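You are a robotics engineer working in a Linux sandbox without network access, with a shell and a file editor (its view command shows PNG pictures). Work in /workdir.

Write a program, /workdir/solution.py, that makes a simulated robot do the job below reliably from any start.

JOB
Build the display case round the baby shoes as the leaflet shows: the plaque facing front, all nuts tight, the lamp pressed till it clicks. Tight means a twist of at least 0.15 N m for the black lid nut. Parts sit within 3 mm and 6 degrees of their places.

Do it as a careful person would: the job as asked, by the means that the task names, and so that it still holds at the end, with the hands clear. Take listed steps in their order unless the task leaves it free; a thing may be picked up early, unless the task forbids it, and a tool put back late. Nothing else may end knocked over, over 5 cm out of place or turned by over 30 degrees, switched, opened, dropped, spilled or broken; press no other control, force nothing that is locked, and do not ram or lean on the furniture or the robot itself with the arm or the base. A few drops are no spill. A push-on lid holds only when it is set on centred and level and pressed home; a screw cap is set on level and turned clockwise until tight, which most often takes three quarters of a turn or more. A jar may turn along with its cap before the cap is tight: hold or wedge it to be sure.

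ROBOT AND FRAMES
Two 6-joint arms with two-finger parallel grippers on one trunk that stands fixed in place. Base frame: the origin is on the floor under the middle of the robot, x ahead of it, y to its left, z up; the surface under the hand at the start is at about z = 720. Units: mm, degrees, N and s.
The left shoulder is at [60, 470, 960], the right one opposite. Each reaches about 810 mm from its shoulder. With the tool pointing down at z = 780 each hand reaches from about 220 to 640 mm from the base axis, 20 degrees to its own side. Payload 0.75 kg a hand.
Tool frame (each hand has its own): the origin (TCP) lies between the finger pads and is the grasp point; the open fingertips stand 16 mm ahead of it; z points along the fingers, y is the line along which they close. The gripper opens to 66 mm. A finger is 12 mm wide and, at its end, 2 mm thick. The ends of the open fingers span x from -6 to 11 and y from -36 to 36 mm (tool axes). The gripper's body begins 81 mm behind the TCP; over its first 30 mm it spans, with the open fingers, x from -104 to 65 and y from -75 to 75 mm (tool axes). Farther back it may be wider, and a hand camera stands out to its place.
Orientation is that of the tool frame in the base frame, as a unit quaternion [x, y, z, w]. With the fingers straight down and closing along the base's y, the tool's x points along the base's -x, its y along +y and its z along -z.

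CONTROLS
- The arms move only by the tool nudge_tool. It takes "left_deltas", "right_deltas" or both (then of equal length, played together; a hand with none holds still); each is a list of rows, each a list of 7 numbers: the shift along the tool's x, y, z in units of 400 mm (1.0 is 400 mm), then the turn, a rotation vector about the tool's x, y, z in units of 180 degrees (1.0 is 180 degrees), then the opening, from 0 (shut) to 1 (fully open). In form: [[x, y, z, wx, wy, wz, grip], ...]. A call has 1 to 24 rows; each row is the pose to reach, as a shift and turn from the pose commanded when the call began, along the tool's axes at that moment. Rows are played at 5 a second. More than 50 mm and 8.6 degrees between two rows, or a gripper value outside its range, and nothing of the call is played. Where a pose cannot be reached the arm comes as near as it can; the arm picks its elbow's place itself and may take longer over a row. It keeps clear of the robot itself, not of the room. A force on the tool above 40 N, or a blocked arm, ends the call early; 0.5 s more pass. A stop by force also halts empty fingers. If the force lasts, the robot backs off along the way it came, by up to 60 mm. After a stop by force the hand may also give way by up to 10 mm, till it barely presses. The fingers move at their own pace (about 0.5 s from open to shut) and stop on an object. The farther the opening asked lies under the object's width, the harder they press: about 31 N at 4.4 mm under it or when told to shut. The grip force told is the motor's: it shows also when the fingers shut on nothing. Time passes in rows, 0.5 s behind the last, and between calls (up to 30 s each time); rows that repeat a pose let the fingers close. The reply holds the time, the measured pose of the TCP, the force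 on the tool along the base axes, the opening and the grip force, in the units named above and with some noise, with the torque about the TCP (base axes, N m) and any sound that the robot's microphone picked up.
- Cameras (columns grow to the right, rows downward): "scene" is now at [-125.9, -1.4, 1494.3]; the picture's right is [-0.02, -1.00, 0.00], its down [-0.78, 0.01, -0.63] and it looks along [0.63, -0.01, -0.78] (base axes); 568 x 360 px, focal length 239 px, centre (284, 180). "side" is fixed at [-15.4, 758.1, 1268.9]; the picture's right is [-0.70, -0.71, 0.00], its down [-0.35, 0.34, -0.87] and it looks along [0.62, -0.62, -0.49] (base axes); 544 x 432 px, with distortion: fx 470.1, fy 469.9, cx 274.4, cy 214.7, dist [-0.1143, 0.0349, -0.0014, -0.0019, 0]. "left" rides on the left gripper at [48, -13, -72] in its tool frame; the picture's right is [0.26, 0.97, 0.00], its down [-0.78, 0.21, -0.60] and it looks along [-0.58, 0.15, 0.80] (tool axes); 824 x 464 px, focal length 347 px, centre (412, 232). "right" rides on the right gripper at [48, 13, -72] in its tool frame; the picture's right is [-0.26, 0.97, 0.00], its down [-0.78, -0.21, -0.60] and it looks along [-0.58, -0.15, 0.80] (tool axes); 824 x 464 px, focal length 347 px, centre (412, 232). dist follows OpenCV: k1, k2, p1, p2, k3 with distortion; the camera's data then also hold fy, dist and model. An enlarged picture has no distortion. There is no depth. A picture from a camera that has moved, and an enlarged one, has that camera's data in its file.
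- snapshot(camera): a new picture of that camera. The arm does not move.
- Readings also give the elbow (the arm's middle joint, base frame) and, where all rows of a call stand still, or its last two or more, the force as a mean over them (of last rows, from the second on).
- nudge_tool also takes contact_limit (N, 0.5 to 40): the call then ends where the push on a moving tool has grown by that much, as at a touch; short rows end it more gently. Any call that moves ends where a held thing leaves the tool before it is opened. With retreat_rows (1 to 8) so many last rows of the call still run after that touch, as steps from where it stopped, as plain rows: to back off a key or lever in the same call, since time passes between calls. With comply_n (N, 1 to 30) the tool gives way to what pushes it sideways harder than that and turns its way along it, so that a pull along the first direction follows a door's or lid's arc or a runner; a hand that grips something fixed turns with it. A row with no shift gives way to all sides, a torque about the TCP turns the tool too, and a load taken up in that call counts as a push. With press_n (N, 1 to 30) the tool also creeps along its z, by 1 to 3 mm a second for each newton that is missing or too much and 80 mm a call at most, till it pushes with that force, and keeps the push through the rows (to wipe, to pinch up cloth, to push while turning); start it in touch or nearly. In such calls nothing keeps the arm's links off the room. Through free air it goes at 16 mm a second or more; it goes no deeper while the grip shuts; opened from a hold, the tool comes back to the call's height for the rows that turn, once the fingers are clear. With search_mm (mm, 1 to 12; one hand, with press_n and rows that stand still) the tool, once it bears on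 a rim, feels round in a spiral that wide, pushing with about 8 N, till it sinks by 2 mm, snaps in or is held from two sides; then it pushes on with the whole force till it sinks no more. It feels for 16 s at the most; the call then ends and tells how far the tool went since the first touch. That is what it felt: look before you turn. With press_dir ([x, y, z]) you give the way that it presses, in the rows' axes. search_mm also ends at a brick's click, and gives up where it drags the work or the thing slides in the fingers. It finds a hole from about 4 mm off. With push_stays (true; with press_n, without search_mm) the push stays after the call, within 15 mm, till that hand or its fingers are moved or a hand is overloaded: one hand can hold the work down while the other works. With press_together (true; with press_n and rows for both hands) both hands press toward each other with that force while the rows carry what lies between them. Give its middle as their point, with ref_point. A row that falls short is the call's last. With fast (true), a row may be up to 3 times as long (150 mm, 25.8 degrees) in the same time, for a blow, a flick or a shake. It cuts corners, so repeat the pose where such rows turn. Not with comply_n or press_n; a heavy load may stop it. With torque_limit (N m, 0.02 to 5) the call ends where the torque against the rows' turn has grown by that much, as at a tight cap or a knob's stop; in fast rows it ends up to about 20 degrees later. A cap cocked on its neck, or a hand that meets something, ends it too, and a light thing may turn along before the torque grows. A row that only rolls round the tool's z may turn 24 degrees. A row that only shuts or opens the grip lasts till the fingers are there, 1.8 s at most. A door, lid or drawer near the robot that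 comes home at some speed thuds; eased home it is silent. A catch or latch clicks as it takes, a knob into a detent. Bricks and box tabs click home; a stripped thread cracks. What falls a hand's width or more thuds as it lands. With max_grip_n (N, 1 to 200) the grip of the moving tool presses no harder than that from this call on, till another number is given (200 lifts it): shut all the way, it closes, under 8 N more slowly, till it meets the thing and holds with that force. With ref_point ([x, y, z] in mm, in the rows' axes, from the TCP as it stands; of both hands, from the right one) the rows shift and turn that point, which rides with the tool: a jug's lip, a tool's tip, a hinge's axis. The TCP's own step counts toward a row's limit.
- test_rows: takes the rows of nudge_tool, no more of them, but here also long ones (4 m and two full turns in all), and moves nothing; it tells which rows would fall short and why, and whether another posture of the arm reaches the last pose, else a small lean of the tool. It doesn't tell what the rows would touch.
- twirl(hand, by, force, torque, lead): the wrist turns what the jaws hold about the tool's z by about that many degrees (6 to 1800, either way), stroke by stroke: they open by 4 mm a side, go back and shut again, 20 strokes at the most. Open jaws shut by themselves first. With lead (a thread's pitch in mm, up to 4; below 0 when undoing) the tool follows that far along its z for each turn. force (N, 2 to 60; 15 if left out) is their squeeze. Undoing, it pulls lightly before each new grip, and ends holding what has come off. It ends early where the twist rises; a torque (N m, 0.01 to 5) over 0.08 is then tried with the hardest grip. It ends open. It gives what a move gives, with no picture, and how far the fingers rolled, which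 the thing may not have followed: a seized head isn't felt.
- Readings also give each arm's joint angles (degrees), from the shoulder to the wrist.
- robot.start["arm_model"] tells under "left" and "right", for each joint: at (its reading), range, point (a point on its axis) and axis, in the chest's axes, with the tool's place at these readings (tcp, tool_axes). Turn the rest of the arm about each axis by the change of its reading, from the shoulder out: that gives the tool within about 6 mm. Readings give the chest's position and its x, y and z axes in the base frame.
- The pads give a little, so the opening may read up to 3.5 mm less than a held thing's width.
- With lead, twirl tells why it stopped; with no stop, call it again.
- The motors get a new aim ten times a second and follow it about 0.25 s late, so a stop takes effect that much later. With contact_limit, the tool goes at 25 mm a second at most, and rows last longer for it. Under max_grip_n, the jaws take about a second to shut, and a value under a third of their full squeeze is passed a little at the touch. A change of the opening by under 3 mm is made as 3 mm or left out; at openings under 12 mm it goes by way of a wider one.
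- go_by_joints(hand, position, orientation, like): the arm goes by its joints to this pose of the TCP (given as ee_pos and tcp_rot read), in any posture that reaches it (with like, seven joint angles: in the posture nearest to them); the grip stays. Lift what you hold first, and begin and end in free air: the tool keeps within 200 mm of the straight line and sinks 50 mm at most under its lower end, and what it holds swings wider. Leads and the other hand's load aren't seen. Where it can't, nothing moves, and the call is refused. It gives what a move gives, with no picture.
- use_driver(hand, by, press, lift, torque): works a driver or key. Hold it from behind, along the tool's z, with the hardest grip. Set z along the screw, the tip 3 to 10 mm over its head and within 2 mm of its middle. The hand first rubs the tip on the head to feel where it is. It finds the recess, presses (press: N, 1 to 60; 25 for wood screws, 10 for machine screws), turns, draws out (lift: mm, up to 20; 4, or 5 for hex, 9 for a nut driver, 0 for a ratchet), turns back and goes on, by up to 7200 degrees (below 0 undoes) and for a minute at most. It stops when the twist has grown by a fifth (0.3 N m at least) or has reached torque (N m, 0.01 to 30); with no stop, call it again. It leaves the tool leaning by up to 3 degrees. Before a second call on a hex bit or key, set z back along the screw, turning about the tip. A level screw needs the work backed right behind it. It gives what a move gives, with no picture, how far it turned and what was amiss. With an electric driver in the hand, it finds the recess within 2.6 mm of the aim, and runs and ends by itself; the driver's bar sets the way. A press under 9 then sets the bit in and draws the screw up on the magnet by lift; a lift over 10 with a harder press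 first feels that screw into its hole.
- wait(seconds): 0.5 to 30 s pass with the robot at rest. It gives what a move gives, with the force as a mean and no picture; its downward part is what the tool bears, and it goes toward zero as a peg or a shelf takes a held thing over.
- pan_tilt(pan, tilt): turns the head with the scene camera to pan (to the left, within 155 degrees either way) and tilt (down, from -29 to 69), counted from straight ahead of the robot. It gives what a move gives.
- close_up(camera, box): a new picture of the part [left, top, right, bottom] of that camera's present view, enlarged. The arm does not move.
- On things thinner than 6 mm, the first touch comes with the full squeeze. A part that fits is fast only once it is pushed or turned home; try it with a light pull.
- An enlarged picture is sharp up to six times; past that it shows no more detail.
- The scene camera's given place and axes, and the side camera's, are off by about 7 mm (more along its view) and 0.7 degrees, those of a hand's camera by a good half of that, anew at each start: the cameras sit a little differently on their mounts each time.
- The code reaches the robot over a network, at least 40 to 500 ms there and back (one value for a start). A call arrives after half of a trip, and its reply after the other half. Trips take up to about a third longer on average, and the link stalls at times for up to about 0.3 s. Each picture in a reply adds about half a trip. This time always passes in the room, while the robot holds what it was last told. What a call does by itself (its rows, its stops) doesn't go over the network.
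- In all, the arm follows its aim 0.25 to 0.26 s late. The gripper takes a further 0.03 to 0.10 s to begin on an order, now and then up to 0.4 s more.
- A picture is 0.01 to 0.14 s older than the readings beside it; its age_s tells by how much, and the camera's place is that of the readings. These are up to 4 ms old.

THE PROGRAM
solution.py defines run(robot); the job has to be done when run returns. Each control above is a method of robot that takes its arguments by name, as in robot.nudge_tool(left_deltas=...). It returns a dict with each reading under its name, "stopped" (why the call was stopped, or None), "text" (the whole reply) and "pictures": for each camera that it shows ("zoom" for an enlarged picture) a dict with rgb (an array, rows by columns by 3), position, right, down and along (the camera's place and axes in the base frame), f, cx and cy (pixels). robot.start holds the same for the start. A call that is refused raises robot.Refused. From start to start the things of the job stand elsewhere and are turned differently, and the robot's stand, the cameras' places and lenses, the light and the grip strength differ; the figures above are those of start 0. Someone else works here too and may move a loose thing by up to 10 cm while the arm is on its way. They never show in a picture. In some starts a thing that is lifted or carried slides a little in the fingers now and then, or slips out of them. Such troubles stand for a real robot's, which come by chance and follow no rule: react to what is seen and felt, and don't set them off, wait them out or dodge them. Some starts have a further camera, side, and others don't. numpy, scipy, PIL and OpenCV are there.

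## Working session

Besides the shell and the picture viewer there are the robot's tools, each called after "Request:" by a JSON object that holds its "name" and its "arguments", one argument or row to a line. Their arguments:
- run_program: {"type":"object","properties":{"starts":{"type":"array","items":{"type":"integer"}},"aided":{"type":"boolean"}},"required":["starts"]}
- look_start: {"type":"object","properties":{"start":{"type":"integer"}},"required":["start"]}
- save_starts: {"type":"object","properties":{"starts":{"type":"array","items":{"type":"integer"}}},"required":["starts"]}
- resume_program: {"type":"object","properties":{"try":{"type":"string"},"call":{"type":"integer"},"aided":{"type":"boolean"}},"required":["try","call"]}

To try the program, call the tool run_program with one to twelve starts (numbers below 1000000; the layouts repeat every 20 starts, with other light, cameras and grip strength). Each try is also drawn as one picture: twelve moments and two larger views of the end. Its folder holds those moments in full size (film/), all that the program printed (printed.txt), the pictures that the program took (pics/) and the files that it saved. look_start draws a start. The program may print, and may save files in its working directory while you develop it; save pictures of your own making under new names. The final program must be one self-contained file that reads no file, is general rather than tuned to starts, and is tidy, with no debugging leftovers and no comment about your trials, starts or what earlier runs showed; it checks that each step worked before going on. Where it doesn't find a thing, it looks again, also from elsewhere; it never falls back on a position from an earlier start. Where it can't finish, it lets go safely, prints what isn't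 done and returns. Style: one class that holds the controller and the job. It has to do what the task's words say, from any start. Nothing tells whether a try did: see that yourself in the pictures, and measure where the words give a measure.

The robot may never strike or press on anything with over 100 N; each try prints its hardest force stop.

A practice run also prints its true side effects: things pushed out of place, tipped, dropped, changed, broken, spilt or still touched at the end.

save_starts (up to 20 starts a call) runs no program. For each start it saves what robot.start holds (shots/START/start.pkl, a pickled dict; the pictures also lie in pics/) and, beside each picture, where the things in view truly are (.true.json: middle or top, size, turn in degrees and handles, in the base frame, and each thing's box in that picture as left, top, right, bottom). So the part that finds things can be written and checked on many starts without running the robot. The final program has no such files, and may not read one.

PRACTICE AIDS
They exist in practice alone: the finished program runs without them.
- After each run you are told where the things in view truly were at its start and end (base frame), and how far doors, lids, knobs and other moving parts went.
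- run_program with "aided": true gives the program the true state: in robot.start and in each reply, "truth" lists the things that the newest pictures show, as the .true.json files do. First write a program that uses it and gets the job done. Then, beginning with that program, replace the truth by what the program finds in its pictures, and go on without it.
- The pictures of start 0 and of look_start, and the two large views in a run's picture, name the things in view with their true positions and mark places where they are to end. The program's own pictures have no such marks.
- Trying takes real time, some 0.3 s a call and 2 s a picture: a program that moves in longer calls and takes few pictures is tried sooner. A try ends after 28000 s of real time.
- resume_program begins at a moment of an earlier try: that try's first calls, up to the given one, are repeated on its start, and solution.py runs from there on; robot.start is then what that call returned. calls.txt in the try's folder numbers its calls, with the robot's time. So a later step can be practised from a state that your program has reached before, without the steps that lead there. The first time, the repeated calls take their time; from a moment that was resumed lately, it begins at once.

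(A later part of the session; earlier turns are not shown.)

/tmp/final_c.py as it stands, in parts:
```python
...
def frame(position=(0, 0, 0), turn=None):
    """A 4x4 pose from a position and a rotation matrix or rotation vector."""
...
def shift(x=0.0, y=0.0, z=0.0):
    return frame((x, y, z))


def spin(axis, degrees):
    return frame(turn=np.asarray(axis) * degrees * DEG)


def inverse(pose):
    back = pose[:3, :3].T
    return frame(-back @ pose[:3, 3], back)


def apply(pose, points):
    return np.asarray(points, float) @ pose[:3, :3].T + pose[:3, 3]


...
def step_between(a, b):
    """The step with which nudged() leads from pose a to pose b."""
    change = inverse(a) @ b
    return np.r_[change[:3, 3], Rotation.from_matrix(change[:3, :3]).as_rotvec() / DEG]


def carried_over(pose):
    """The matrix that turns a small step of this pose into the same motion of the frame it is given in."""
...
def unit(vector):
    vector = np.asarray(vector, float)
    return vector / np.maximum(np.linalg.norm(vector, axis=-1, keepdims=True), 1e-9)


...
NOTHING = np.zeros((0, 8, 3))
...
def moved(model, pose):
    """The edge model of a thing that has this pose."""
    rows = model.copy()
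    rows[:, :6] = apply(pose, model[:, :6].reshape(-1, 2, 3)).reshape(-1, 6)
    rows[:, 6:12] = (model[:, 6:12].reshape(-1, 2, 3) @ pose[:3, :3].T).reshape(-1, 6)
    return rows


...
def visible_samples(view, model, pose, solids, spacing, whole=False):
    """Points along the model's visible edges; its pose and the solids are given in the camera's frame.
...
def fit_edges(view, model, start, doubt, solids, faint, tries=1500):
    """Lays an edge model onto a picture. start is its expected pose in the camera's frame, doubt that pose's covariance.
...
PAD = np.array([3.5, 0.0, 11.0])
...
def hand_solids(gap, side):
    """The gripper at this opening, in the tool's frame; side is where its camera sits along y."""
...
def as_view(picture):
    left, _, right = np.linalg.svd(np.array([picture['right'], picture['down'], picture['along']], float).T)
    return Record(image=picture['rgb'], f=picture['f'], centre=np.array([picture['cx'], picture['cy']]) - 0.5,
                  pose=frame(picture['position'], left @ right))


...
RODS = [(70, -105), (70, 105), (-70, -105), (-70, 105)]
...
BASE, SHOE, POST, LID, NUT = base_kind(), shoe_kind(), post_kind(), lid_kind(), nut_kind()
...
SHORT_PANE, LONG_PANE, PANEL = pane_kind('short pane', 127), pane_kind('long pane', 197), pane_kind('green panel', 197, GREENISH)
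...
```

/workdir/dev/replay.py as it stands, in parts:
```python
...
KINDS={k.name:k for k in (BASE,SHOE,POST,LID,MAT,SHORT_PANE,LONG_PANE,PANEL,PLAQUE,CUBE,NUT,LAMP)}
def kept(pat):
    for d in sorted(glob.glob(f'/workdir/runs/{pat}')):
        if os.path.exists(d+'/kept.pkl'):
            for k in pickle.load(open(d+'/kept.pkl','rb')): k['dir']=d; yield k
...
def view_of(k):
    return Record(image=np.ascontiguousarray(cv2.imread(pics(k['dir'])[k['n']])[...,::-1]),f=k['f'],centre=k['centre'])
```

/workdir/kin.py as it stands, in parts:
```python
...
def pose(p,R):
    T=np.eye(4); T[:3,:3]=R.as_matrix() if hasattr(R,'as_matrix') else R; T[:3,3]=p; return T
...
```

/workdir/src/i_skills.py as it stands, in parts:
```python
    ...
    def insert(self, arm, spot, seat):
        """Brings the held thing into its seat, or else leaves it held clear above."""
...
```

View /tmp/a.jpg

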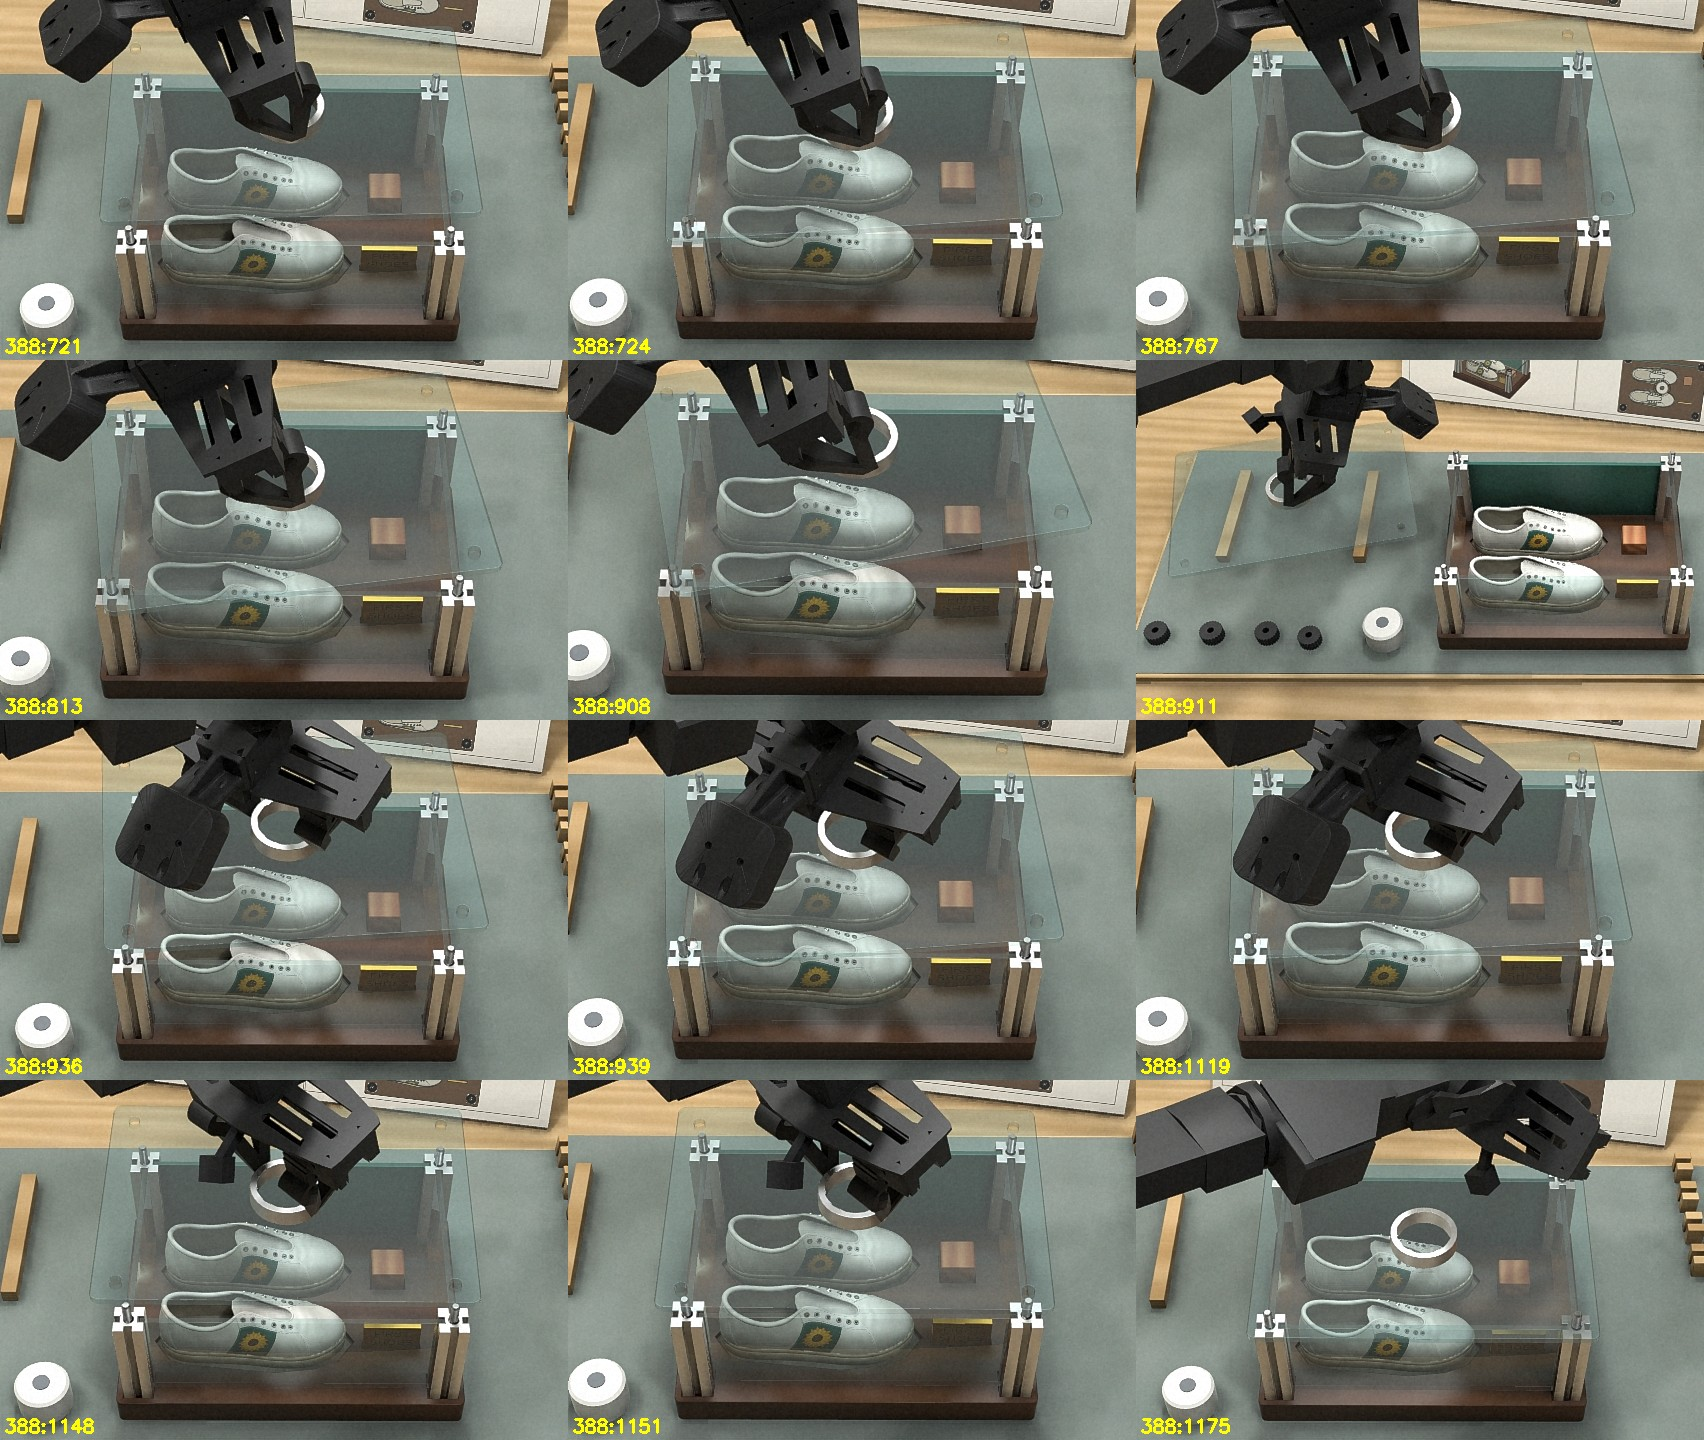

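```bash
cd /workdir && cat dev/replay.py; sed -n 12,30p src/e_parts.py; sed -n 73,118p src/e_parts.py; sed -n 150,198p src/e_parts.py
```

```text
import glob,pickle,collections,sys,json,os
exec(compile(''.join(open(f).read() for f in sorted(glob.glob('/workdir/src/[a-e]_*.py'))),'sol','exec'))
np.set_printoptions(precision=1,suppress=True,linewidth=200)
KINDS={k.name:k for k in (BASE,SHOE,POST,LID,MAT,SHORT_PANE,LONG_PANE,PANEL,PLAQUE,CUBE,NUT,LAMP)}
def kept(pat):
    for d in sorted(glob.glob(f'/workdir/runs/{pat}')):
        if os.path.exists(d+'/kept.pkl'):
            for k in pickle.load(open(d+'/kept.pkl','rb')): k['dir']=d; yield k
@functools.cache
def pics(d):
    calls=[int(l.split()[0]) for l in open(d+'/calls.txt') if l.split()[-1] in('snapshot','close_up')]
    files=sorted((f for f in glob.glob(d+'/pics/*.png') if not os.path.basename(f).startswith('000')),key=lambda f:int(os.path.basename(f).split('_')[0]))
    return dict(zip(calls,files))
def view_of(k):
    return Record(image=np.ascontiguousarray(cv2.imread(pics(k['dir'])[k['n']])[...,::-1]),f=k['f'],centre=k['centre'])
def kind(name, model, solids, period, grain=2.5, **more):
    """A kind of thing. Its frame lies in the middle of its foot, and it looks the same after a turn by period.

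    It is searched for by its mark and known by its portrait, which includes the stand that it is delivered in;
    raised is its foot's height over the mat there, and faint the least contrast of its edges.
    A fit has to match better than sure to find it, and better than good to follow it.
    holds are the points where the pads may take it, turns and tilts the hand's directions, width what the pads then span.
    feet are the points that have to find an opening, within play. In there it may lean by about rocks, and is seated below snug.
    One that tumbles is small enough to stand anywhere, and after a fall it may be tipped by the angles topples.
    """
    solids = np.vstack(solids)
    usual = dict(portrait=model, mark=model, stand_solids=NOTHING, raised=0.0, faint=4.0, good=0.45, sure=0.58, clear=False,
                 pane=False, tumbles=False, topples=(), turns=(0, 180), tilts=range(-55, 56, 5), grasps=None,
                 feet=[(0, 0, 0)], play=0.7, rocks=1.0, snug=3.0)
    return Record(name=name, model=model, solids=solids, period=period, grain=grain, height=solids[..., 2].max(initial=0),
                  **{**usual, **more})


def base_kind():
def pane_kind(name, length, tone=None):
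    """A clear pane is searched for by its rack, the other one by its tone. Seen edge on, a pane shows its profile."""
    blocks, outline = [(x, y) for y in (-6, 6) for x in (-45, 45)], rectangle(length, 4)
    if tone is None:
        rack = np.vstack([prism(rectangle(13, 8, x, y), 0, 17, YELLOWISH)[:4] for x, y in blocks])
        model, profile = (prism(outline, 0, 75, ANY, shows, crease=ANY) for shows in (TINTED, ALWAYS))
        looks = dict(grain=3.0, portrait=np.vstack([profile, rack]), mark=rack, faint=2.0, good=0.3, clear=True)
    else:
        model = profile = prism(outline, 0, 75, crease=ANY)
        looks = dict(grain=5.0, **dict.fromkeys(('mark', 'portrait'), prism(outline, 0, 75, tone, crease=ANY)))
    holds = [(x, 0, z) for z in (57, 66) for x in (0, -15, 15, -30, 30, -45, 45, -60, 60) if abs(x) < length / 2 - 15]
    return kind(name, model, [block((length, 4, 75))], 180, pane=True, profile=profile, holds=holds, width=4.0, snug=4.5,
                stand_solids=np.vstack([block((13, 8, 17), x, y) for x, y in blocks]), **looks)


def lid_kind():
    ring = [prism(circle(23.9, sides=32), LID_THICKNESS, RING_TOP, BRIGHT, weight=2.0)[:32],
            rim(circle(19.4, sides=32), RING_TOP, BRIGHT, 2.0)]
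    plate = [prism(rectangle(170, 240), 0, LID_THICKNESS, ANY, ALWAYS, crease=ANY)[:8]]
    holes = [patch(circle(4.2, x, y, 12), z, ANY) for x, y in RODS for z in (0, LID_THICKNESS)]
    rests = np.vstack([block((124, 15, 12), 0, y, -12) for y in (-70, 70)])
    return kind('lid', np.vstack(ring + plate + holes), [block((170, 240, LID_THICKNESS)), block((40, 40, RING_TOP))], 180, 2.0,
                faint=2.0, clear=True, good=0.3, raised=12.0, stand_solids=rests, mark=np.vstack(ring),
                holds=[(0, 0, 12.5)], turns=range(0, 360, 15), width=47.8, tilts=range(-35, 36, 5),
                feet=[(x, y, 0) for x, y in RODS], play=1.1)


def nut_kind():
    """Seen from straight above, the nut's top may shine as bright as the mat."""
    body, bore = prism(circle(10.87), 0, 11, DARK), circle(3.2, sides=12)
    model, portrait = [prism(circle(10.87), 0, 11)[:24], body[24:], rim(bore, 11, BRIGHT, 2.5)], np.vstack([body, rim(bore, 11, BRIGHT)])
    return kind('nut', np.vstack(model), [block((19, 19, 11))], 0, portrait=portrait, mark=portrait, faint=2.5, good=0.43, sure=0.78,
                holds=[(0, 0, 7.5)], turns=range(0, 360, 15), width=21.5, tumbles=True, topples=(90,))


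BASE, SHOE, POST, LID, NUT = base_kind(), shoe_kind(), post_kind(), lid_kind(), nut_kind()
MAT = kind('mat', patch(rectangle(*MAT_SIZE), 0, -YELLOWISH), [block((*MAT_SIZE, MAT_HEIGHT), low=-MAT_HEIGHT)], 180, good=0.3)
SHORT_PANE, LONG_PANE, PANEL = pane_kind('short pane', 127), pane_kind('long pane', 197), pane_kind('green panel', 197, GREENISH)
IN_STAND = np.vstack([prism(rectangle(40, 4), 8, 32, YELLOWISH), prism(rectangle(54, 24), 0, 8, YELLOWISH)[:8]])
PLAQUE = kind('plaque', prism(rectangle(40, 4), 0, 32, YELLOWISH), [block((40, 4, 32))], 360, 2.0, portrait=IN_STAND, mark=IN_STAND,
              stand_solids=block((54, 24, 8)), holds=[(x, 0, 21) for x in (0, -10, 10)], width=4.0, topples=(90,), rocks=4.0)
CUBE = kind('cube', prism(rectangle(23.7, 23.7), 0, 23.9, REDDISH), [block((24, 24, 24))], 90, holds=[(0, 0, 17)],
            turns=range(0, 360, 90), width=24.0, tumbles=True)
LAMP = kind('lamp', np.vstack([prism(circle(19.2), 0, 21, BRIGHT), patch(circle(6, sides=12), 23.3, DARK, 2.0)]),
            [block((34, 34, 23.3))], 0, 3.0, holds=[(0, 0, 17)], turns=np.arange(0, 360, 7.5), width=38.2, good=0.4, sure=0.72,
            tumbles=True, topples=(90,))

def lowest(sort, pose):
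    """The height of the lowest point of a thing at this pose."""
    return apply(pose, np.vstack([*sort.solids, sort.model[:, :3]]))[:, 2].min()


def grasp_at(hold, turn, tilt):
    """The tool's pose with the pads on this point; a tilted hand holds a little higher, to keep its tips off the floor."""
    rise = 5.3 * np.cos(tilt * DEG) + 6.5 * np.sin(abs(tilt) * DEG) - 5.3
    return frame(np.asarray(hold) + rise * Z) @ spin(Z, turn) @ spin(Y, -tilt) @ DOWN @ frame(-PAD)


def spare_grasps(sort):
    """Grasps for what lies awkwardly: a hemmed-in shoe with the hand leaned aside, and the fallen plaque by its edges."""
    if sort is SHOE:
        return [grasp_at((x, 0, 15), turn, tilt) @ frame(PAD) @ spin(X, lean) @ frame(-PAD)
                for x in (0, -25, 25) for turn in sort.turns for tilt in range(-40, 41, 10) for lean in (-13, -7, 7, 13)]
    return [spin(X, 90 * side) @ grasp_at((0, 20 * side, 4.8), turn, tilt)
            for side in (1, -1) for turn in (90, 270) for tilt in sort.tilts if sort is PLAQUE]


def grasps_of(sort):
    """The tool poses, in the thing's frame, at which the hand may take it, and what speaks against each."""
    if sort.grasps is None:
        choices, spare = list(itertools.product(np.array(sort.holds, float), sort.turns, sort.tilts)), spare_grasps(sort)
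        costs = [np.sum((hold - sort.holds[0]) ** 2) / 1400 + (sort is POST and turn % 90 > 0 or sort.pane and hold[2] > 60)
                 for hold, turn, _ in choices]
        sort.grasps = np.array([grasp_at(*choice) for choice in choices] + spare), np.array(costs + [4.0] * len(spare))
    return sort.grasps


def span(sort, grasp):
    """What the pads span at a grasp."""
    return 40.0 if sort is PLAQUE and abs(grasp[0, 1]) > 0.5 else sort.width


def opening_for(sort, grasp):
    return min(span(sort, grasp) + 20, OPEN)


def awkwardness(poses):
    """What speaks against a tilted hand, the more so if its camera is underneath."""
    tilt, dip = np.arccos(np.clip(-poses[..., 2, 2], -1, 1)) / DEG, np.arcsin(np.clip(-poses[..., 2, 0], 0, 1)) / DEG
    return (tilt / 40) ** 2 + dip / 80


def least_gap(sort):
    """The least opening that the fingers read with such a thing between them."""
    return max(sort.width * 0.75 - 3.5, 0.8)
```

```bash
cd /workdir && grep -h "PLAN lid\|PLAN green\|PLAN long" runs/031_start35*/log.txt | cut -c1-150; awk '/PLAN lid/{f=1} /PLAN nut/{f=0} f' runs/031_start353/log.txt | grep -v "base ok\|post ok\|post NO" | cut -c1-190 | head -40
```

```text
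[315 t379] PLAN green panel [70.  0.  0.] right tilt -25.0 hold [-45.    0.   59.3] cost 5.87 pass 
[550 t572] PLAN long pane [-70.   0.   0.] right tilt -25.0 hold [ 0.   0.  59.3] cost 1.37  
[617 t625] PLAN lid [ 0.   0.  76.5] left tilt 0.0 hold [ 0.   0.  12.5] cost 0.05  
[342 t420] PLAN green panel [70.  0.  0.] right tilt -5.0 hold [-15.    0.   57.5] cost 1.06  
[553 t600] PLAN long pane [-70.   0.   0.] right tilt 0.0 hold [ 0.  0. 57.] cost 0.17  
[619 t656] PLAN lid [ 0.   0.  76.5] left tilt -15.0 hold [ 0.  0. 14.] cost 0.75  
[288 t317] PLAN green panel [70.  0.  0.] right tilt 0.0 hold [ 0.  0. 57.] cost 0.25  
[490 t470] PLAN long pane [-70.   0.   0.] right tilt 0.0 hold [ 0.  0. 57.] cost 0.19  
[556 t520] PLAN lid [ 0.   0.  76.5] left tilt -30.0 hold [ 0.  0. 15.] cost 1.57  
[295 t389] PLAN green panel [70.  0.  0.] right tilt -15.0 hold [-15.    0.   58.5] cost 2.21  
[507 t587] PLAN long pane [-70.   0.   0.] right tilt 0.0 hold [ 0.  0. 57.] cost 0.16  
[573 t648] PLAN lid [ 0.   0.  76.5] left tilt 5.0 hold [ 0.  0. 13.] cost 0.3  
[333 t377] PLAN green panel [70.  0.  0.] right tilt 0.0 hold [ 0.  0. 57.] cost 0.24  
[535 t541] PLAN long pane [-70.   0.   0.] right tilt 0.0 hold [ 0.  0. 57.] cost 0.19  
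[601 t592] PLAN lid [ 0.   0.  76.5] left tilt -30.0 hold [ 0.  0. 15.] cost 1.56  
[326 t452] PLAN green panel [70.  0.  0.] right tilt -5.0 hold [15.   0.  57.5] cost 0.97  
[545 t661] PLAN long pane [-70.   0.   0.] right tilt 0.0 hold [ 0.  0. 57.] cost 0.15  
[611 t722] PLAN lid [ 0.   0.  76.5] left tilt 0.0 hold [ 0.   0.  12.5] cost 0.05  
[359 t425] PLAN green panel [70.  0.  0.] right tilt -40.0 hold [-15.    0.   59.9] cost 5.74  
[381 t450] PLAN green panel [70.  0.  0.] right tilt -20.0 hold [-45.    0.   58.9] cost 5.19 pass 
[614 t641] PLAN long pane [-70.   0.   0.] right tilt -15.0 hold [ 0.   0.  58.5] cost 0.82  
[681 t692] PLAN lid [ 0.   0.  76.5] left tilt 5.0 hold [ 0.  0. 13.] cost 0.2  
[305 t468] PLAN green panel [70.  0.  0.] right tilt -40.0 hold [-15.    0.   59.9] cost 5.56  
[524 t714] PLAN long pane [-70.   0.   0.] right tilt -15.0 hold [ 0.   0.  58.5] cost 0.75  
[610 t804] PLAN lid [ 0.   0.  76.5] left tilt 5.0 hold [ 0.  0. 13.] cost 0.2  
[619 t656] PLAN lid [ 0.   0.  76.5] left tilt -15.0 hold [ 0.  0. 14.] cost 0.75  
[622 t664]      see left lid ok m0.81 n261 [ 1.9  1.6  2.2  0.1 -0.5  0.1] sd [0.  0.  0.1 0.  0.1 0. ]
[624 t666]      see left lid ok m0.73 n284 [ 0.5  0.3  0.  -0.1 -0.4 -0.1] sd [0. 0. 0. 0. 0. 0.]
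[627 t670]   closed off [ 0.6  0.2 -0.3  0.2  0.2 -0. ] gap 47.4 force 32.3 [0. 0. 0.]
[629 t671]      see left lid ok m0.70 n249 [ 0.1 -0.2 -0.3 -0.1 -0.1 -0.1] sd [0.  0.  0.1 0.  0.1 0.1]
[632 t679]      see scene lid ok m0.77 n151 [-0.6 -0.4 -0.5 -0.1 -0.   0. ] sd [0.3 0.1 0.3 0.1 0.1 0.1]
[633 t679]      see left base NO m0.39 n45 [-0.2  0.1  0.6 -0.  -0.1 -0. ] sd [0.2 0.1 0.2 0.1 0.1 0.1]
[633 t679]      see left lid ok m0.68 n249 [-0.3  0.1  0.3  0.   0.  -0. ] sd [0.  0.  0.1 0.  0.1 0. ]
[635 t681]      see scene lid ok m0.76 n159 [ 0.2  0.3 -0.2  0.   0.1  0. ] sd [0.3 0.1 0.3 0.1 0.1 0.1]
[636 t681]      see left lid ok m0.67 n248 [-0.1  0.   0.   0.1 -0.1 -0. ] sd [0.  0.  0.1 0.  0.  0. ]
[639 t685]   hop 0 aim [0. 0.] landed [-0.2 -0.3  2.1 -0.5 -0.3  2.3 -0.2 -0.5  2.2 -0.5 -0.5  2.4] F [-0.9, -1.1, -0.5] grip [ 0.3 -0.1  0.1 -0.   0.   0.1]
[640 t686]   lower 5.37 [-0.2 -0.3  6.  -0.  -0.1 -0.3] F [0.1, -1.3, -1.0]
[641 t688]   lower -2.5 [ 0.1 -0.9 -0.2 -0.2 -0.2 -0.1] F [0.5, -2.2, 4.0]
[641 t688] seated [ 0.1 -0.9 -0.2 -0.2 -0.2 -0.1]
[646 t692]      see scene lid ok m0.80 n189 [ 0.   0.2 -0.7  0.1  0.2  0. ] sd [0.2 0.1 0.3 0.1 0.1 0.1]
[647 t692]      see left lid ok m0.77 n261 [-0.5 -0.1  0.3 -0.1  0.  -0. ] sd [0. 0. 0. 0. 0. 0.]
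[647 t692] released [-0.7 -0.5 -0.  -0.1 -0.  -0. ]
```

```bash
cd /workdir && cat > /tmp/sw.py <<'EOF'
import sys; sys.path.insert(0,'/workdir/dev')
from replay import *
import time
SL=np.array([3.5,0,3.5,0,7,0]); rng=np.random.default_rng(1)
def wide(k,view,start,grip,sort):
    out=[]
    for a in ((-26,-13,0,13,26) if sort.pane else (-10,0,10)):
        s=grip@spin(Y,a)@inverse(grip)@start if sort.pane else start@spin(Z,a)
        C=carried_over(inverse(s)@grip); P=k['p0']+C@np.diag(SL**2)@C.T
        if not sort.pane: P=P+np.diag([0,0,0,0,0,4.**2])
        out.append(fit_edges(view,sort.model,s,P,k['solids'],sort.faint))
    return out
def err(p,q,sort): 
    c=sort.solids[0]; return np.linalg.norm(apply(p,c)-apply(q,c),axis=1).max()
t0=time.time()
for k in kept(sys.argv[1]):
    sort=KINDS.get(k['name'])
    if not k['held'] or sort is None or not (sort.pane or sort is LID): continue
    if sort.pane and abs(unit(inverse(k['start'])[:3,3])[1])<0.3: continue
    grip=min((t@frame(PAD) for t in k['tool']),key=lambda g:np.linalg.norm(g[:3,3]-apply(k['start'],Z*sort.height/2)))
    k['p0']=k['prior']; tag=f"{k['dir'][-3:]} {k['n']} {k['name'][:5]} {k['cam']}"
    if k['match']<0.62:
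        view=view_of(k); u=fit_edges(view,sort.model,k['start'],k['p0'],k['solids'],sort.faint); b=max(wide(k,view,k['start'],grip,sort),key=lambda f:f.support)
        print('N',tag,'%.2f %.0f %.0f -> %.2f %.0f err %.1f'%(u.match,u.support,u.shown,b.match,b.support,err(b.pose,k['pose'],sort)),flush=True)
    if k['ok'] and rng.random()<0.12:
        view=view_of(k); a=rng.choice([-1,1])*rng.uniform(12,26)
        g=grip@shift(rng.normal()*3,0,-rng.uniform(0,6))@spin(Y,a if sort.pane else rng.normal()*3)@inverse(grip)
        s=g@k['pose']@spin(Z,0 if sort.pane else a/3)
        u=fit_edges(view,sort.model,s,k['p0'],k['solids'],sort.faint); b=max(wide(k,view,s,grip,sort),key=lambda f:f.support)
        print('S',tag,'%.2f %.0f %.0f -> %.2f %.0f err %.1f true %.2f'%(u.match,u.support,u.shown,b.match,b.support,err(b.pose,k['pose'],sort),k['match']),flush=True)
    if time.time()-t0>75: break
EOF
(OMP_NUM_THREADS=1 python3 /tmp/sw.py '031_start35*' > /tmp/sw1.txt 2>&1 & OMP_NUM_THREADS=1 python3 /tmp/sw.py '031_start36*' > /tmp/sw2.txt 2>&1; wait); cat /tmp/sw1.txt /tmp/sw2.txt > /tmp/sw.txt; grep -c ^N /tmp/sw.txt; grep -c ^S /tmp/sw.txt; tail -1 /tmp/sw1.txt; tail -1 /tmp/sw2.txt; echo "natural, moved by wide search:"; awk '$1=="N" && $13>2' /tmp/sw.txt | head -50; echo slid:; grep ^S /tmp/sw.txt | head -70
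```

```text
467
98
S 359 623 lid left 0.32 71 223 -> 0.72 183 err 0.1 true 0.72
N 363 619 long  scene 0.59 18 30 -> 0.62 18 err 0.8
natural, moved by wide search:
N 352 469 short right 0.31 12 40 -> 0.33 18 err 8.0
N 352 473 short right 0.38 11 30 -> 0.49 18 err 7.6
N 352 608 long  left 0.55 47 86 -> 0.49 52 err 2.8
N 353 581 long  scene 0.34 16 47 -> 0.34 16 err 2.3
N 353 587 long  scene 0.39 18 45 -> 0.41 19 err 2.5
N 353 591 long  scene 0.38 16 42 -> 0.43 17 err 2.1
N 353 599 long  scene 0.40 14 36 -> 0.43 15 err 2.2
N 353 610 long  left 0.50 45 90 -> 0.38 23 err 3.5
N 354 473 short left 0.30 21 68 -> 0.28 23 err 2.8
N 354 524 long  scene 0.39 17 44 -> 0.41 18 err 2.5
N 354 528 long  scene 0.38 14 38 -> 0.40 15 err 2.7
N 354 535 long  left 0.46 51 111 -> 0.52 58 err 3.1
N 354 547 long  left 0.53 47 89 -> 0.35 21 err 4.7
N 354 548 long  scene 0.32 8 25 -> 0.24 3 err 3.1
N 355 373 short scene 0.54 26 48 -> 0.49 23 err 3.2
N 355 428 short right 0.37 14 38 -> 0.32 17 err 5.5
N 355 432 short right 0.55 12 23 -> 0.46 18 err 4.8
N 355 541 long  scene 0.34 19 56 -> 0.33 19 err 2.1
N 355 564 long  left 0.33 31 93 -> 0.31 34 err 2.7
N 356 484 short left 0.47 20 42 -> 0.49 21 err 7.7
N 356 563 long  scene 0.40 18 45 -> 0.44 20 err 2.2
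N 356 569 long  scene 0.31 13 42 -> 0.39 17 err 2.3
N 356 573 long  scene 0.35 14 39 -> 0.40 16 err 2.5
N 356 577 long  scene 0.34 13 38 -> 0.38 15 err 3.0
N 356 581 long  scene 0.44 15 35 -> 0.49 18 err 3.2
N 356 588 long  left 0.53 49 93 -> 0.47 51 err 3.3
N 356 592 long  left 0.49 45 91 -> 0.33 18 err 3.2
N 357 466 short right 0.52 19 37 -> 0.47 25 err 5.0
N 357 470 short right 0.38 11 29 -> 0.53 21 err 5.3
N 357 496 short left 0.13 9 70 -> 0.16 11 err 10.9
N 357 520 short left 0.10 7 72 -> 0.13 10 err 4.5
N 357 524 short left 0.22 16 70 -> 0.23 16 err 2.9
N 357 532 short left 0.13 9 65 -> 0.15 10 err 3.2
N 357 591 long  scene 0.56 29 52 -> 0.55 30 err 3.0
N 357 598 long  left 0.09 9 95 -> 0.10 12 err 7.0
N 357 602 long  left 0.13 5 41 -> 0.11 12 err 9.6
N 357 628 lid left 0.57 129 227 -> 0.60 137 err 9.6
N 358 534 short right 0.53 16 30 -> 0.55 16 err 3.5
N 358 538 short right 0.42 8 20 -> 0.55 10 err 2.4
N 358 653 long  scene 0.60 26 43 -> 0.64 28 err 5.2
N 358 657 long  scene 0.57 24 42 -> 0.62 27 err 5.9
N 358 660 long  left 0.51 50 98 -> 0.54 53 err 3.5
N 358 672 long  left 0.46 36 78 -> 0.55 51 err 3.4
N 359 445 short right 0.45 18 40 -> 0.54 27 err 7.5
N 359 449 short right 0.53 16 30 -> 0.45 22 err 4.9
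N 359 544 long  scene 0.47 16 35 -> 0.46 18 err 4.7
N 359 548 long  scene 0.50 16 31 -> 0.61 19 err 4.5
N 359 566 long  scene 0.49 15 31 -> 0.48 16 err 2.4
N 359 572 long  scene 0.46 15 32 -> 0.51 16 err 3.0
N 359 578 long  scene 0.38 12 32 -> 0.44 14 err 2.3
slid:
S 352 362 green right 0.19 15 79 -> 0.80 80 err 0.8 true 0.80
S 352 453 short right 0.05 4 85 -> 0.37 26 err 0.1 true 0.37
S 352 461 short right 0.46 30 64 -> 0.69 36 err 1.1 true 0.69
S 352 563 long  scene 0.05 3 60 -> 0.59 35 err 0.7 true 0.58
S 352 569 long  scene 0.06 4 58 -> 0.60 29 err 0.1 true 0.59
S 352 593 long  scene 0.04 1 40 -> 0.69 26 err 0.9 true 0.64
S 352 608 long  left 0.05 4 82 -> 0.51 53 err 8.9 true 0.54
S 352 630 lid left 0.24 52 215 -> 0.66 135 err 0.1 true 0.66
S 353 381 green scene 0.16 6 39 -> 0.97 31 err 0.3 true 0.95
S 353 406 green left 0.12 13 116 -> 0.87 102 err 0.1 true 0.87
S 353 470 short left 0.08 6 72 -> 0.63 42 err 0.2 true 0.63
S 353 607 long  scene 0.06 2 25 -> 0.78 26 err 1.3 true 0.78
S 353 633 lid left 0.26 67 253 -> 0.67 168 err 0.1 true 0.68
S 354 305 green left 0.15 10 70 -> 0.97 83 err 0.3 true 0.97
S 354 334 green scene 0.19 10 54 -> 0.93 61 err 0.7 true 0.92
S 354 338 green scene 0.14 7 47 -> 0.92 58 err 1.9 true 0.88
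S 354 390 short left 0.04 3 66 -> 0.59 39 err 0.2 true 0.59
S 354 439 short left 0.10 4 42 -> 0.45 19 err 0.5 true 0.44
S 354 461 short left 0.06 5 80 -> 0.73 53 err 0.2 true 0.73
S 354 502 long  scene 0.07 4 63 -> 0.59 37 err 0.6 true 0.58
S 354 511 long  left 0.04 4 88 -> 0.67 60 err 0.2 true 0.68
S 354 531 long  left 0.03 3 103 -> 0.57 64 err 0.1 true 0.57
S 354 535 long  left 0.05 6 119 -> 0.52 58 err 3.0 true 0.46
S 354 536 long  scene 0.02 1 37 -> 0.62 18 err 1.6 true 0.56
S 354 544 long  scene 0.05 1 24 -> 0.76 19 err 3.2 true 0.75
S 354 566 lid left 0.66 128 195 -> 0.78 151 err 0.1 true 0.78
S 355 312 green left 0.14 11 76 -> 0.87 97 err 0.7 true 0.87
S 355 323 green scene 0.25 7 27 -> 0.86 28 err 1.0 true 0.78
S 355 329 green scene 0.23 7 32 -> 0.94 24 err 0.9 true 0.87
S 355 332 green left 0.09 12 132 -> 0.72 91 err 0.2 true 0.70
S 355 474 short left 0.08 6 77 -> 0.68 49 err 0.4 true 0.67
S 355 564 long  left 0.03 2 85 -> 0.31 34 err 2.7 true 0.33
S 356 377 green left 0.09 11 120 -> 0.90 135 err 0.2 true 0.90
S 356 381 green left 0.14 16 113 -> 0.80 122 err 3.6 true 0.88
S 356 459 short left 0.04 2 59 -> 0.39 19 err 3.4 true 0.42
S 356 556 long  left 0.02 1 71 -> 0.62 54 err 0.2 true 0.61
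S 356 592 long  left 0.05 4 76 -> 0.50 45 err 0.2 true 0.49
S 356 612 lid left 0.64 145 226 -> 0.77 173 err 0.3 true 0.77
S 357 361 green scene 0.12 7 56 -> 0.90 50 err 0.6 true 0.88
S 357 371 green scene 0.09 5 56 -> 0.95 48 err 0.9 true 0.92
S 357 560 long  left 0.04 2 51 -> 0.54 27 err 0.4 true 0.54
S 357 578 long  left 0.03 3 84 -> 0.35 33 err 0.1 true 0.35
S 357 599 long  scene 0.06 3 43 -> 0.66 33 err 3.3 true 0.68
S 358 530 short right 0.06 3 43 -> 0.40 17 err 4.3 true 0.41
S 358 563 short left 0.11 5 43 -> 0.45 19 err 5.1 true 0.42
S 358 589 short left 0.06 5 80 -> 0.49 34 err 0.4 true 0.47
S 358 601 short left 0.07 5 73 -> 0.73 49 err 0.1 true 0.72
S 358 652 long  left 0.04 4 88 -> 0.76 66 err 0.1 true 0.76
S 358 661 long  scene 0.02 1 43 -> 0.60 24 err 1.8 true 0.63
S 358 668 long  left 0.04 3 82 -> 0.56 53 err 0.8 true 0.54
S 359 475 short left 0.06 4 69 -> 0.80 55 err 0.4 true 0.78
S 359 479 short left 0.02 1 58 -> 0.73 53 err 0.1 true 0.74
S 359 541 long  left 0.01 1 51 -> 0.40 16 err 2.7 true 0.39
S 359 553 long  left 0.05 4 71 -> 0.64 49 err 0.2 true 0.64
S 359 571 long  left 0.04 3 68 -> 0.65 49 err 0.2 true 0.64
S 359 577 long  left 0.04 3 74 -> 0.65 52 err 0.4 true 0.63
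S 359 598 long  scene 0.08 2 24 -> 0.77 19 err 0.8 true 0.78
S 359 623 lid left 0.32 71 223 -> 0.72 183 err 0.1 true 0.72
S 360 410 green right 0.22 19 89 -> 0.87 99 err 0.4 true 0.86
S 360 493 short right 0.07 4 60 -> 0.56 41 err 0.2 true 0.56
S 360 503 short right 0.07 4 65 -> 0.59 42 err 0.2 true 0.58
S 360 591 short left 0.06 4 58 -> 0.63 51 err 4.4 true 0.67
S 360 620 long  left 0.72 30 42 -> 0.73 31 err 0.5 true 0.73
S 360 645 long  scene 0.03 2 60 -> 0.52 30 err 0.8 true 0.51
S 360 662 long  left 0.04 4 83 -> 0.67 50 err 0.3 true 0.65
S 360 670 long  left 0.05 4 76 -> 0.41 26 err 0.5 true 0.40
S 361 335 green left 0.08 9 101 -> 0.79 108 err 0.1 true 0.79
S 361 360 green scene 0.17 6 34 -> 0.92 33 err 2.5 true 0.83
S 361 414 short left 0.08 5 70 -> 0.67 45 err 0.1 true 0.67
S 361 565 long  left 0.04 3 93 -> 0.50 56 err 0.1 true 0.50
```

```bash
cd /workdir && python3 - <<'EOF'
rows=[l.split() for l in open('/tmp/sw.txt')]
for tag in 'NS':
    R=[(r[1],r[2],r[3],r[4],float(r[5]),float(r[6]),float(r[9]),float(r[10]),float(r[12])) for r in rows if r[0]==tag]
    if tag=='N':
        for r in sorted(R,key=lambda r:-(r[6]-r[4]))[:12]: print(r)
        print('lid',[r for r in R if r[2]=='lid'])
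    for m,s in((.12,12),(.2,12),(.25,12)):
        A=[r for r in R if r[6]>r[4]+m and r[7]>r[5]+s and r[6]>.3]; print(tag,m,s,len(A),'of',len(R),'bad',sum(r[8]>4 for r in A))
EOF
cat > /tmp/sw2.py <<'EOF'
exec(open('/tmp/sw.py').read().split('t0=time.time()')[0])
def load(d,n):
    f=glob.glob(f'/workdir/runs/{d}/pics/{n}_*.png')[0]; j=json.load(open(f[:-3]+'json')); j['rgb']=cv2.imread(f)[...,::-1].copy(); return as_view(j)
def tool(d,n,side):
    v=load(d,n); M=np.eye(4); M[:3,:3]=np.array([[0.26*side,0.97,0],[-0.78,0.21*side,-0.60],[-0.58,0.15*side,0.80]]).T; u,_,w=np.linalg.svd(M[:3,:3]); M[:3,:3]=u@w; M[:3,3]=[48,-13*side,-72]; return v.pose@inverse(M)
ims=[]
for d,base,sort,cases in (('036_start390',shift(398,50,752),PANEL,[(409,411,shift(70,0,92)@spin(Z,90)),(410,411,shift(70,0,92)@spin(Z,90)),(413,415,shift(70,0,84)@spin(Z,90)),(414,415,shift(70,0,84)@spin(Z,90))]),
                    ('036_start388',shift(448,0,752),LID,[(721,722,shift(0,0,76.5+41)),(724,725,shift(0,0,76.5+21)),(813,814,shift(0,0,76.5+18)),(936,937,shift(0,0,76.5+41)),(939,940,shift(0,0,76.5+21)),(1151,1152,shift(0,0,76.5+21))])):
    for n,m,seat in cases:
        v=load(d,n); to=inverse(v.pose)
        model=np.vstack(BASE.body+[moved(POST.model,shift(x,y,-4)) for x,y in RODS])
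        fb=fit_edges(v,model,to@base,np.diag(np.array([8,8,8,1.5,1.5,1.5])**2),NOTHING,4.0)
        T=fb.pose@inverse(base)@tool(d,m,-1 if sort.pane else 1); start=fb.pose@seat
        solids=apply(T,hand_solids(4 if sort.pane else 47,1 if sort.pane else -1))
        if sort.pane:
            W=tool(d,407,1); solids=np.vstack([solids,apply(to@W,hand_solids(66,-1))[:(4 if n in(409,413) else None)]])
        k=dict(p0=np.diag(np.array([1.5,1.5,1.5,.5,1,.5])**2),solids=solids); g=T@frame(PAD)
        u=fit_edges(v,sort.model,start,k['p0'],solids,sort.faint); F=wide(k,v,start,g,sort); b=max(F,key=lambda f:f.support)
        print(d,n,'base %.2f usual %.2f %.0f'%(fb.match,u.match,u.support),'wide',['%.2f/%.0f'%(f.match,f.support) for f in F],step_between(start,b.pose))
        im=np.ascontiguousarray(v.image[...,::-1])
        for p in visible_samples(v,sort.model,b.pose,solids,5).pixels.round().astype(int): im[p[1]:p[1]+2,p[0]:p[0]+2]=(0,255,255)
        ims.append(cv2.resize(im,(568,340)))
ims+=[ims[0]*0]*2
cv2.imwrite('/tmp/a.jpg',np.vstack([np.hstack(ims[i:i+3]) for i in range(0,12,3)]))
EOF
python3 /tmp/sw2.py
```

```text
('357', '470', 'short', 'right', 0.38, 11.0, 0.53, 21.0, 5.3)
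('362', '456', 'short', 'right', 0.3, 15.0, 0.45, 18.0, 9.3)
('358', '538', 'short', 'right', 0.42, 8.0, 0.55, 10.0, 2.4)
('352', '473', 'short', 'right', 0.38, 11.0, 0.49, 18.0, 7.6)
('359', '548', 'long', 'scene', 0.5, 16.0, 0.61, 19.0, 4.5)
('362', '468', 'short', 'right', 0.51, 12.0, 0.62, 17.0, 6.1)
('358', '672', 'long', 'left', 0.46, 36.0, 0.55, 51.0, 3.4)
('359', '445', 'short', 'right', 0.45, 18.0, 0.54, 27.0, 7.5)
('361', '632', 'long', 'scene', 0.31, 16.0, 0.4, 20.0, 2.7)
('361', '593', 'long', 'scene', 0.38, 18.0, 0.47, 23.0, 2.9)
('361', '644', 'long', 'scene', 0.34, 16.0, 0.43, 21.0, 3.4)
('361', '683', 'long', 'scene', 0.32, 16.0, 0.41, 21.0, 3.0)
lid [('357', '625', 'lid', 'left', 0.59, 135.0, 0.6, 135.0, 0.8), ('357', '628', 'lid', 'left', 0.57, 129.0, 0.6, 137.0, 9.6), ('362', '628', 'lid', 'left', 0.62, 144.0, 0.49, 149.0, 44.6)]
N 0.12 12 0 of 467 bad 0
N 0.2 12 0 of 467 bad 0
N 0.25 12 0 of 467 bad 0
S 0.12 12 92 of 98 bad 7
S 0.2 12 91 of 98 bad 7
S 0.25 12 91 of 98 bad 7
036_start390 409 base 0.63 usual 0.33 33 wide ['0.80/82', '0.80/81', '0.34/33', '0.23/19', '0.23/19'] [-22.1  -1.4 -20.5   0.4  14.2  -0.3]
036_start390 410 base 0.53 usual 0.28 13 wide ['0.32/10', '0.40/19', '0.31/14', '0.33/15', '0.35/12'] [-15.3  -0.8   4.6  -0.   13.9  -0.3]
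036_start390 413 base 0.61 usual 0.19 19 wide ['0.77/80', '0.26/24', '0.24/23', '0.25/24', '0.23/17'] [-31.    1.  -20.1   0.7  21.5   0.6]
036_start390 414 base 0.53 usual 0.27 12 wide ['0.31/8', '0.29/11', '0.35/16', '0.35/15', '0.34/10'] [ 5.1  0.7 -0.5  0.9 -5.3  0.3]
036_start388 721 base 0.60 usual 0.64 96 wide ['0.39/62', '0.72/109', '0.72/109'] [-1.9  1.8  2.4 -0.2  0.5  1.8]
036_start388 724 base 0.61 usual 0.44 75 wide ['0.47/81', '0.70/114', '0.70/114'] [-0.4  1.4  2.8 -0.4 -1.2  4.7]
036_start388 813 base 0.59 usual 0.46 80 wide ['0.46/85', '0.70/123', '0.70/123'] [ 0.7 -0.3  0.   0.7 -1.4  8.8]
036_start388 936 base 0.54 usual 0.43 64 wide ['0.35/55', '0.75/121', '0.75/122'] [-2.6  1.6  4.6  1.  -2.4  5.5]
036_start388 939 base 0.58 usual 0.46 77 wide ['0.48/81', '0.69/124', '0.69/125'] [-0.   0.1  2.1  0.3 -3.7  5.4]
036_start388 1151 base 0.60 usual 0.71 136 wide ['0.60/121', '0.68/130', '0.62/122'] [-0.1  1.3  2.5 -0.1 -1.4 -0.5]
```

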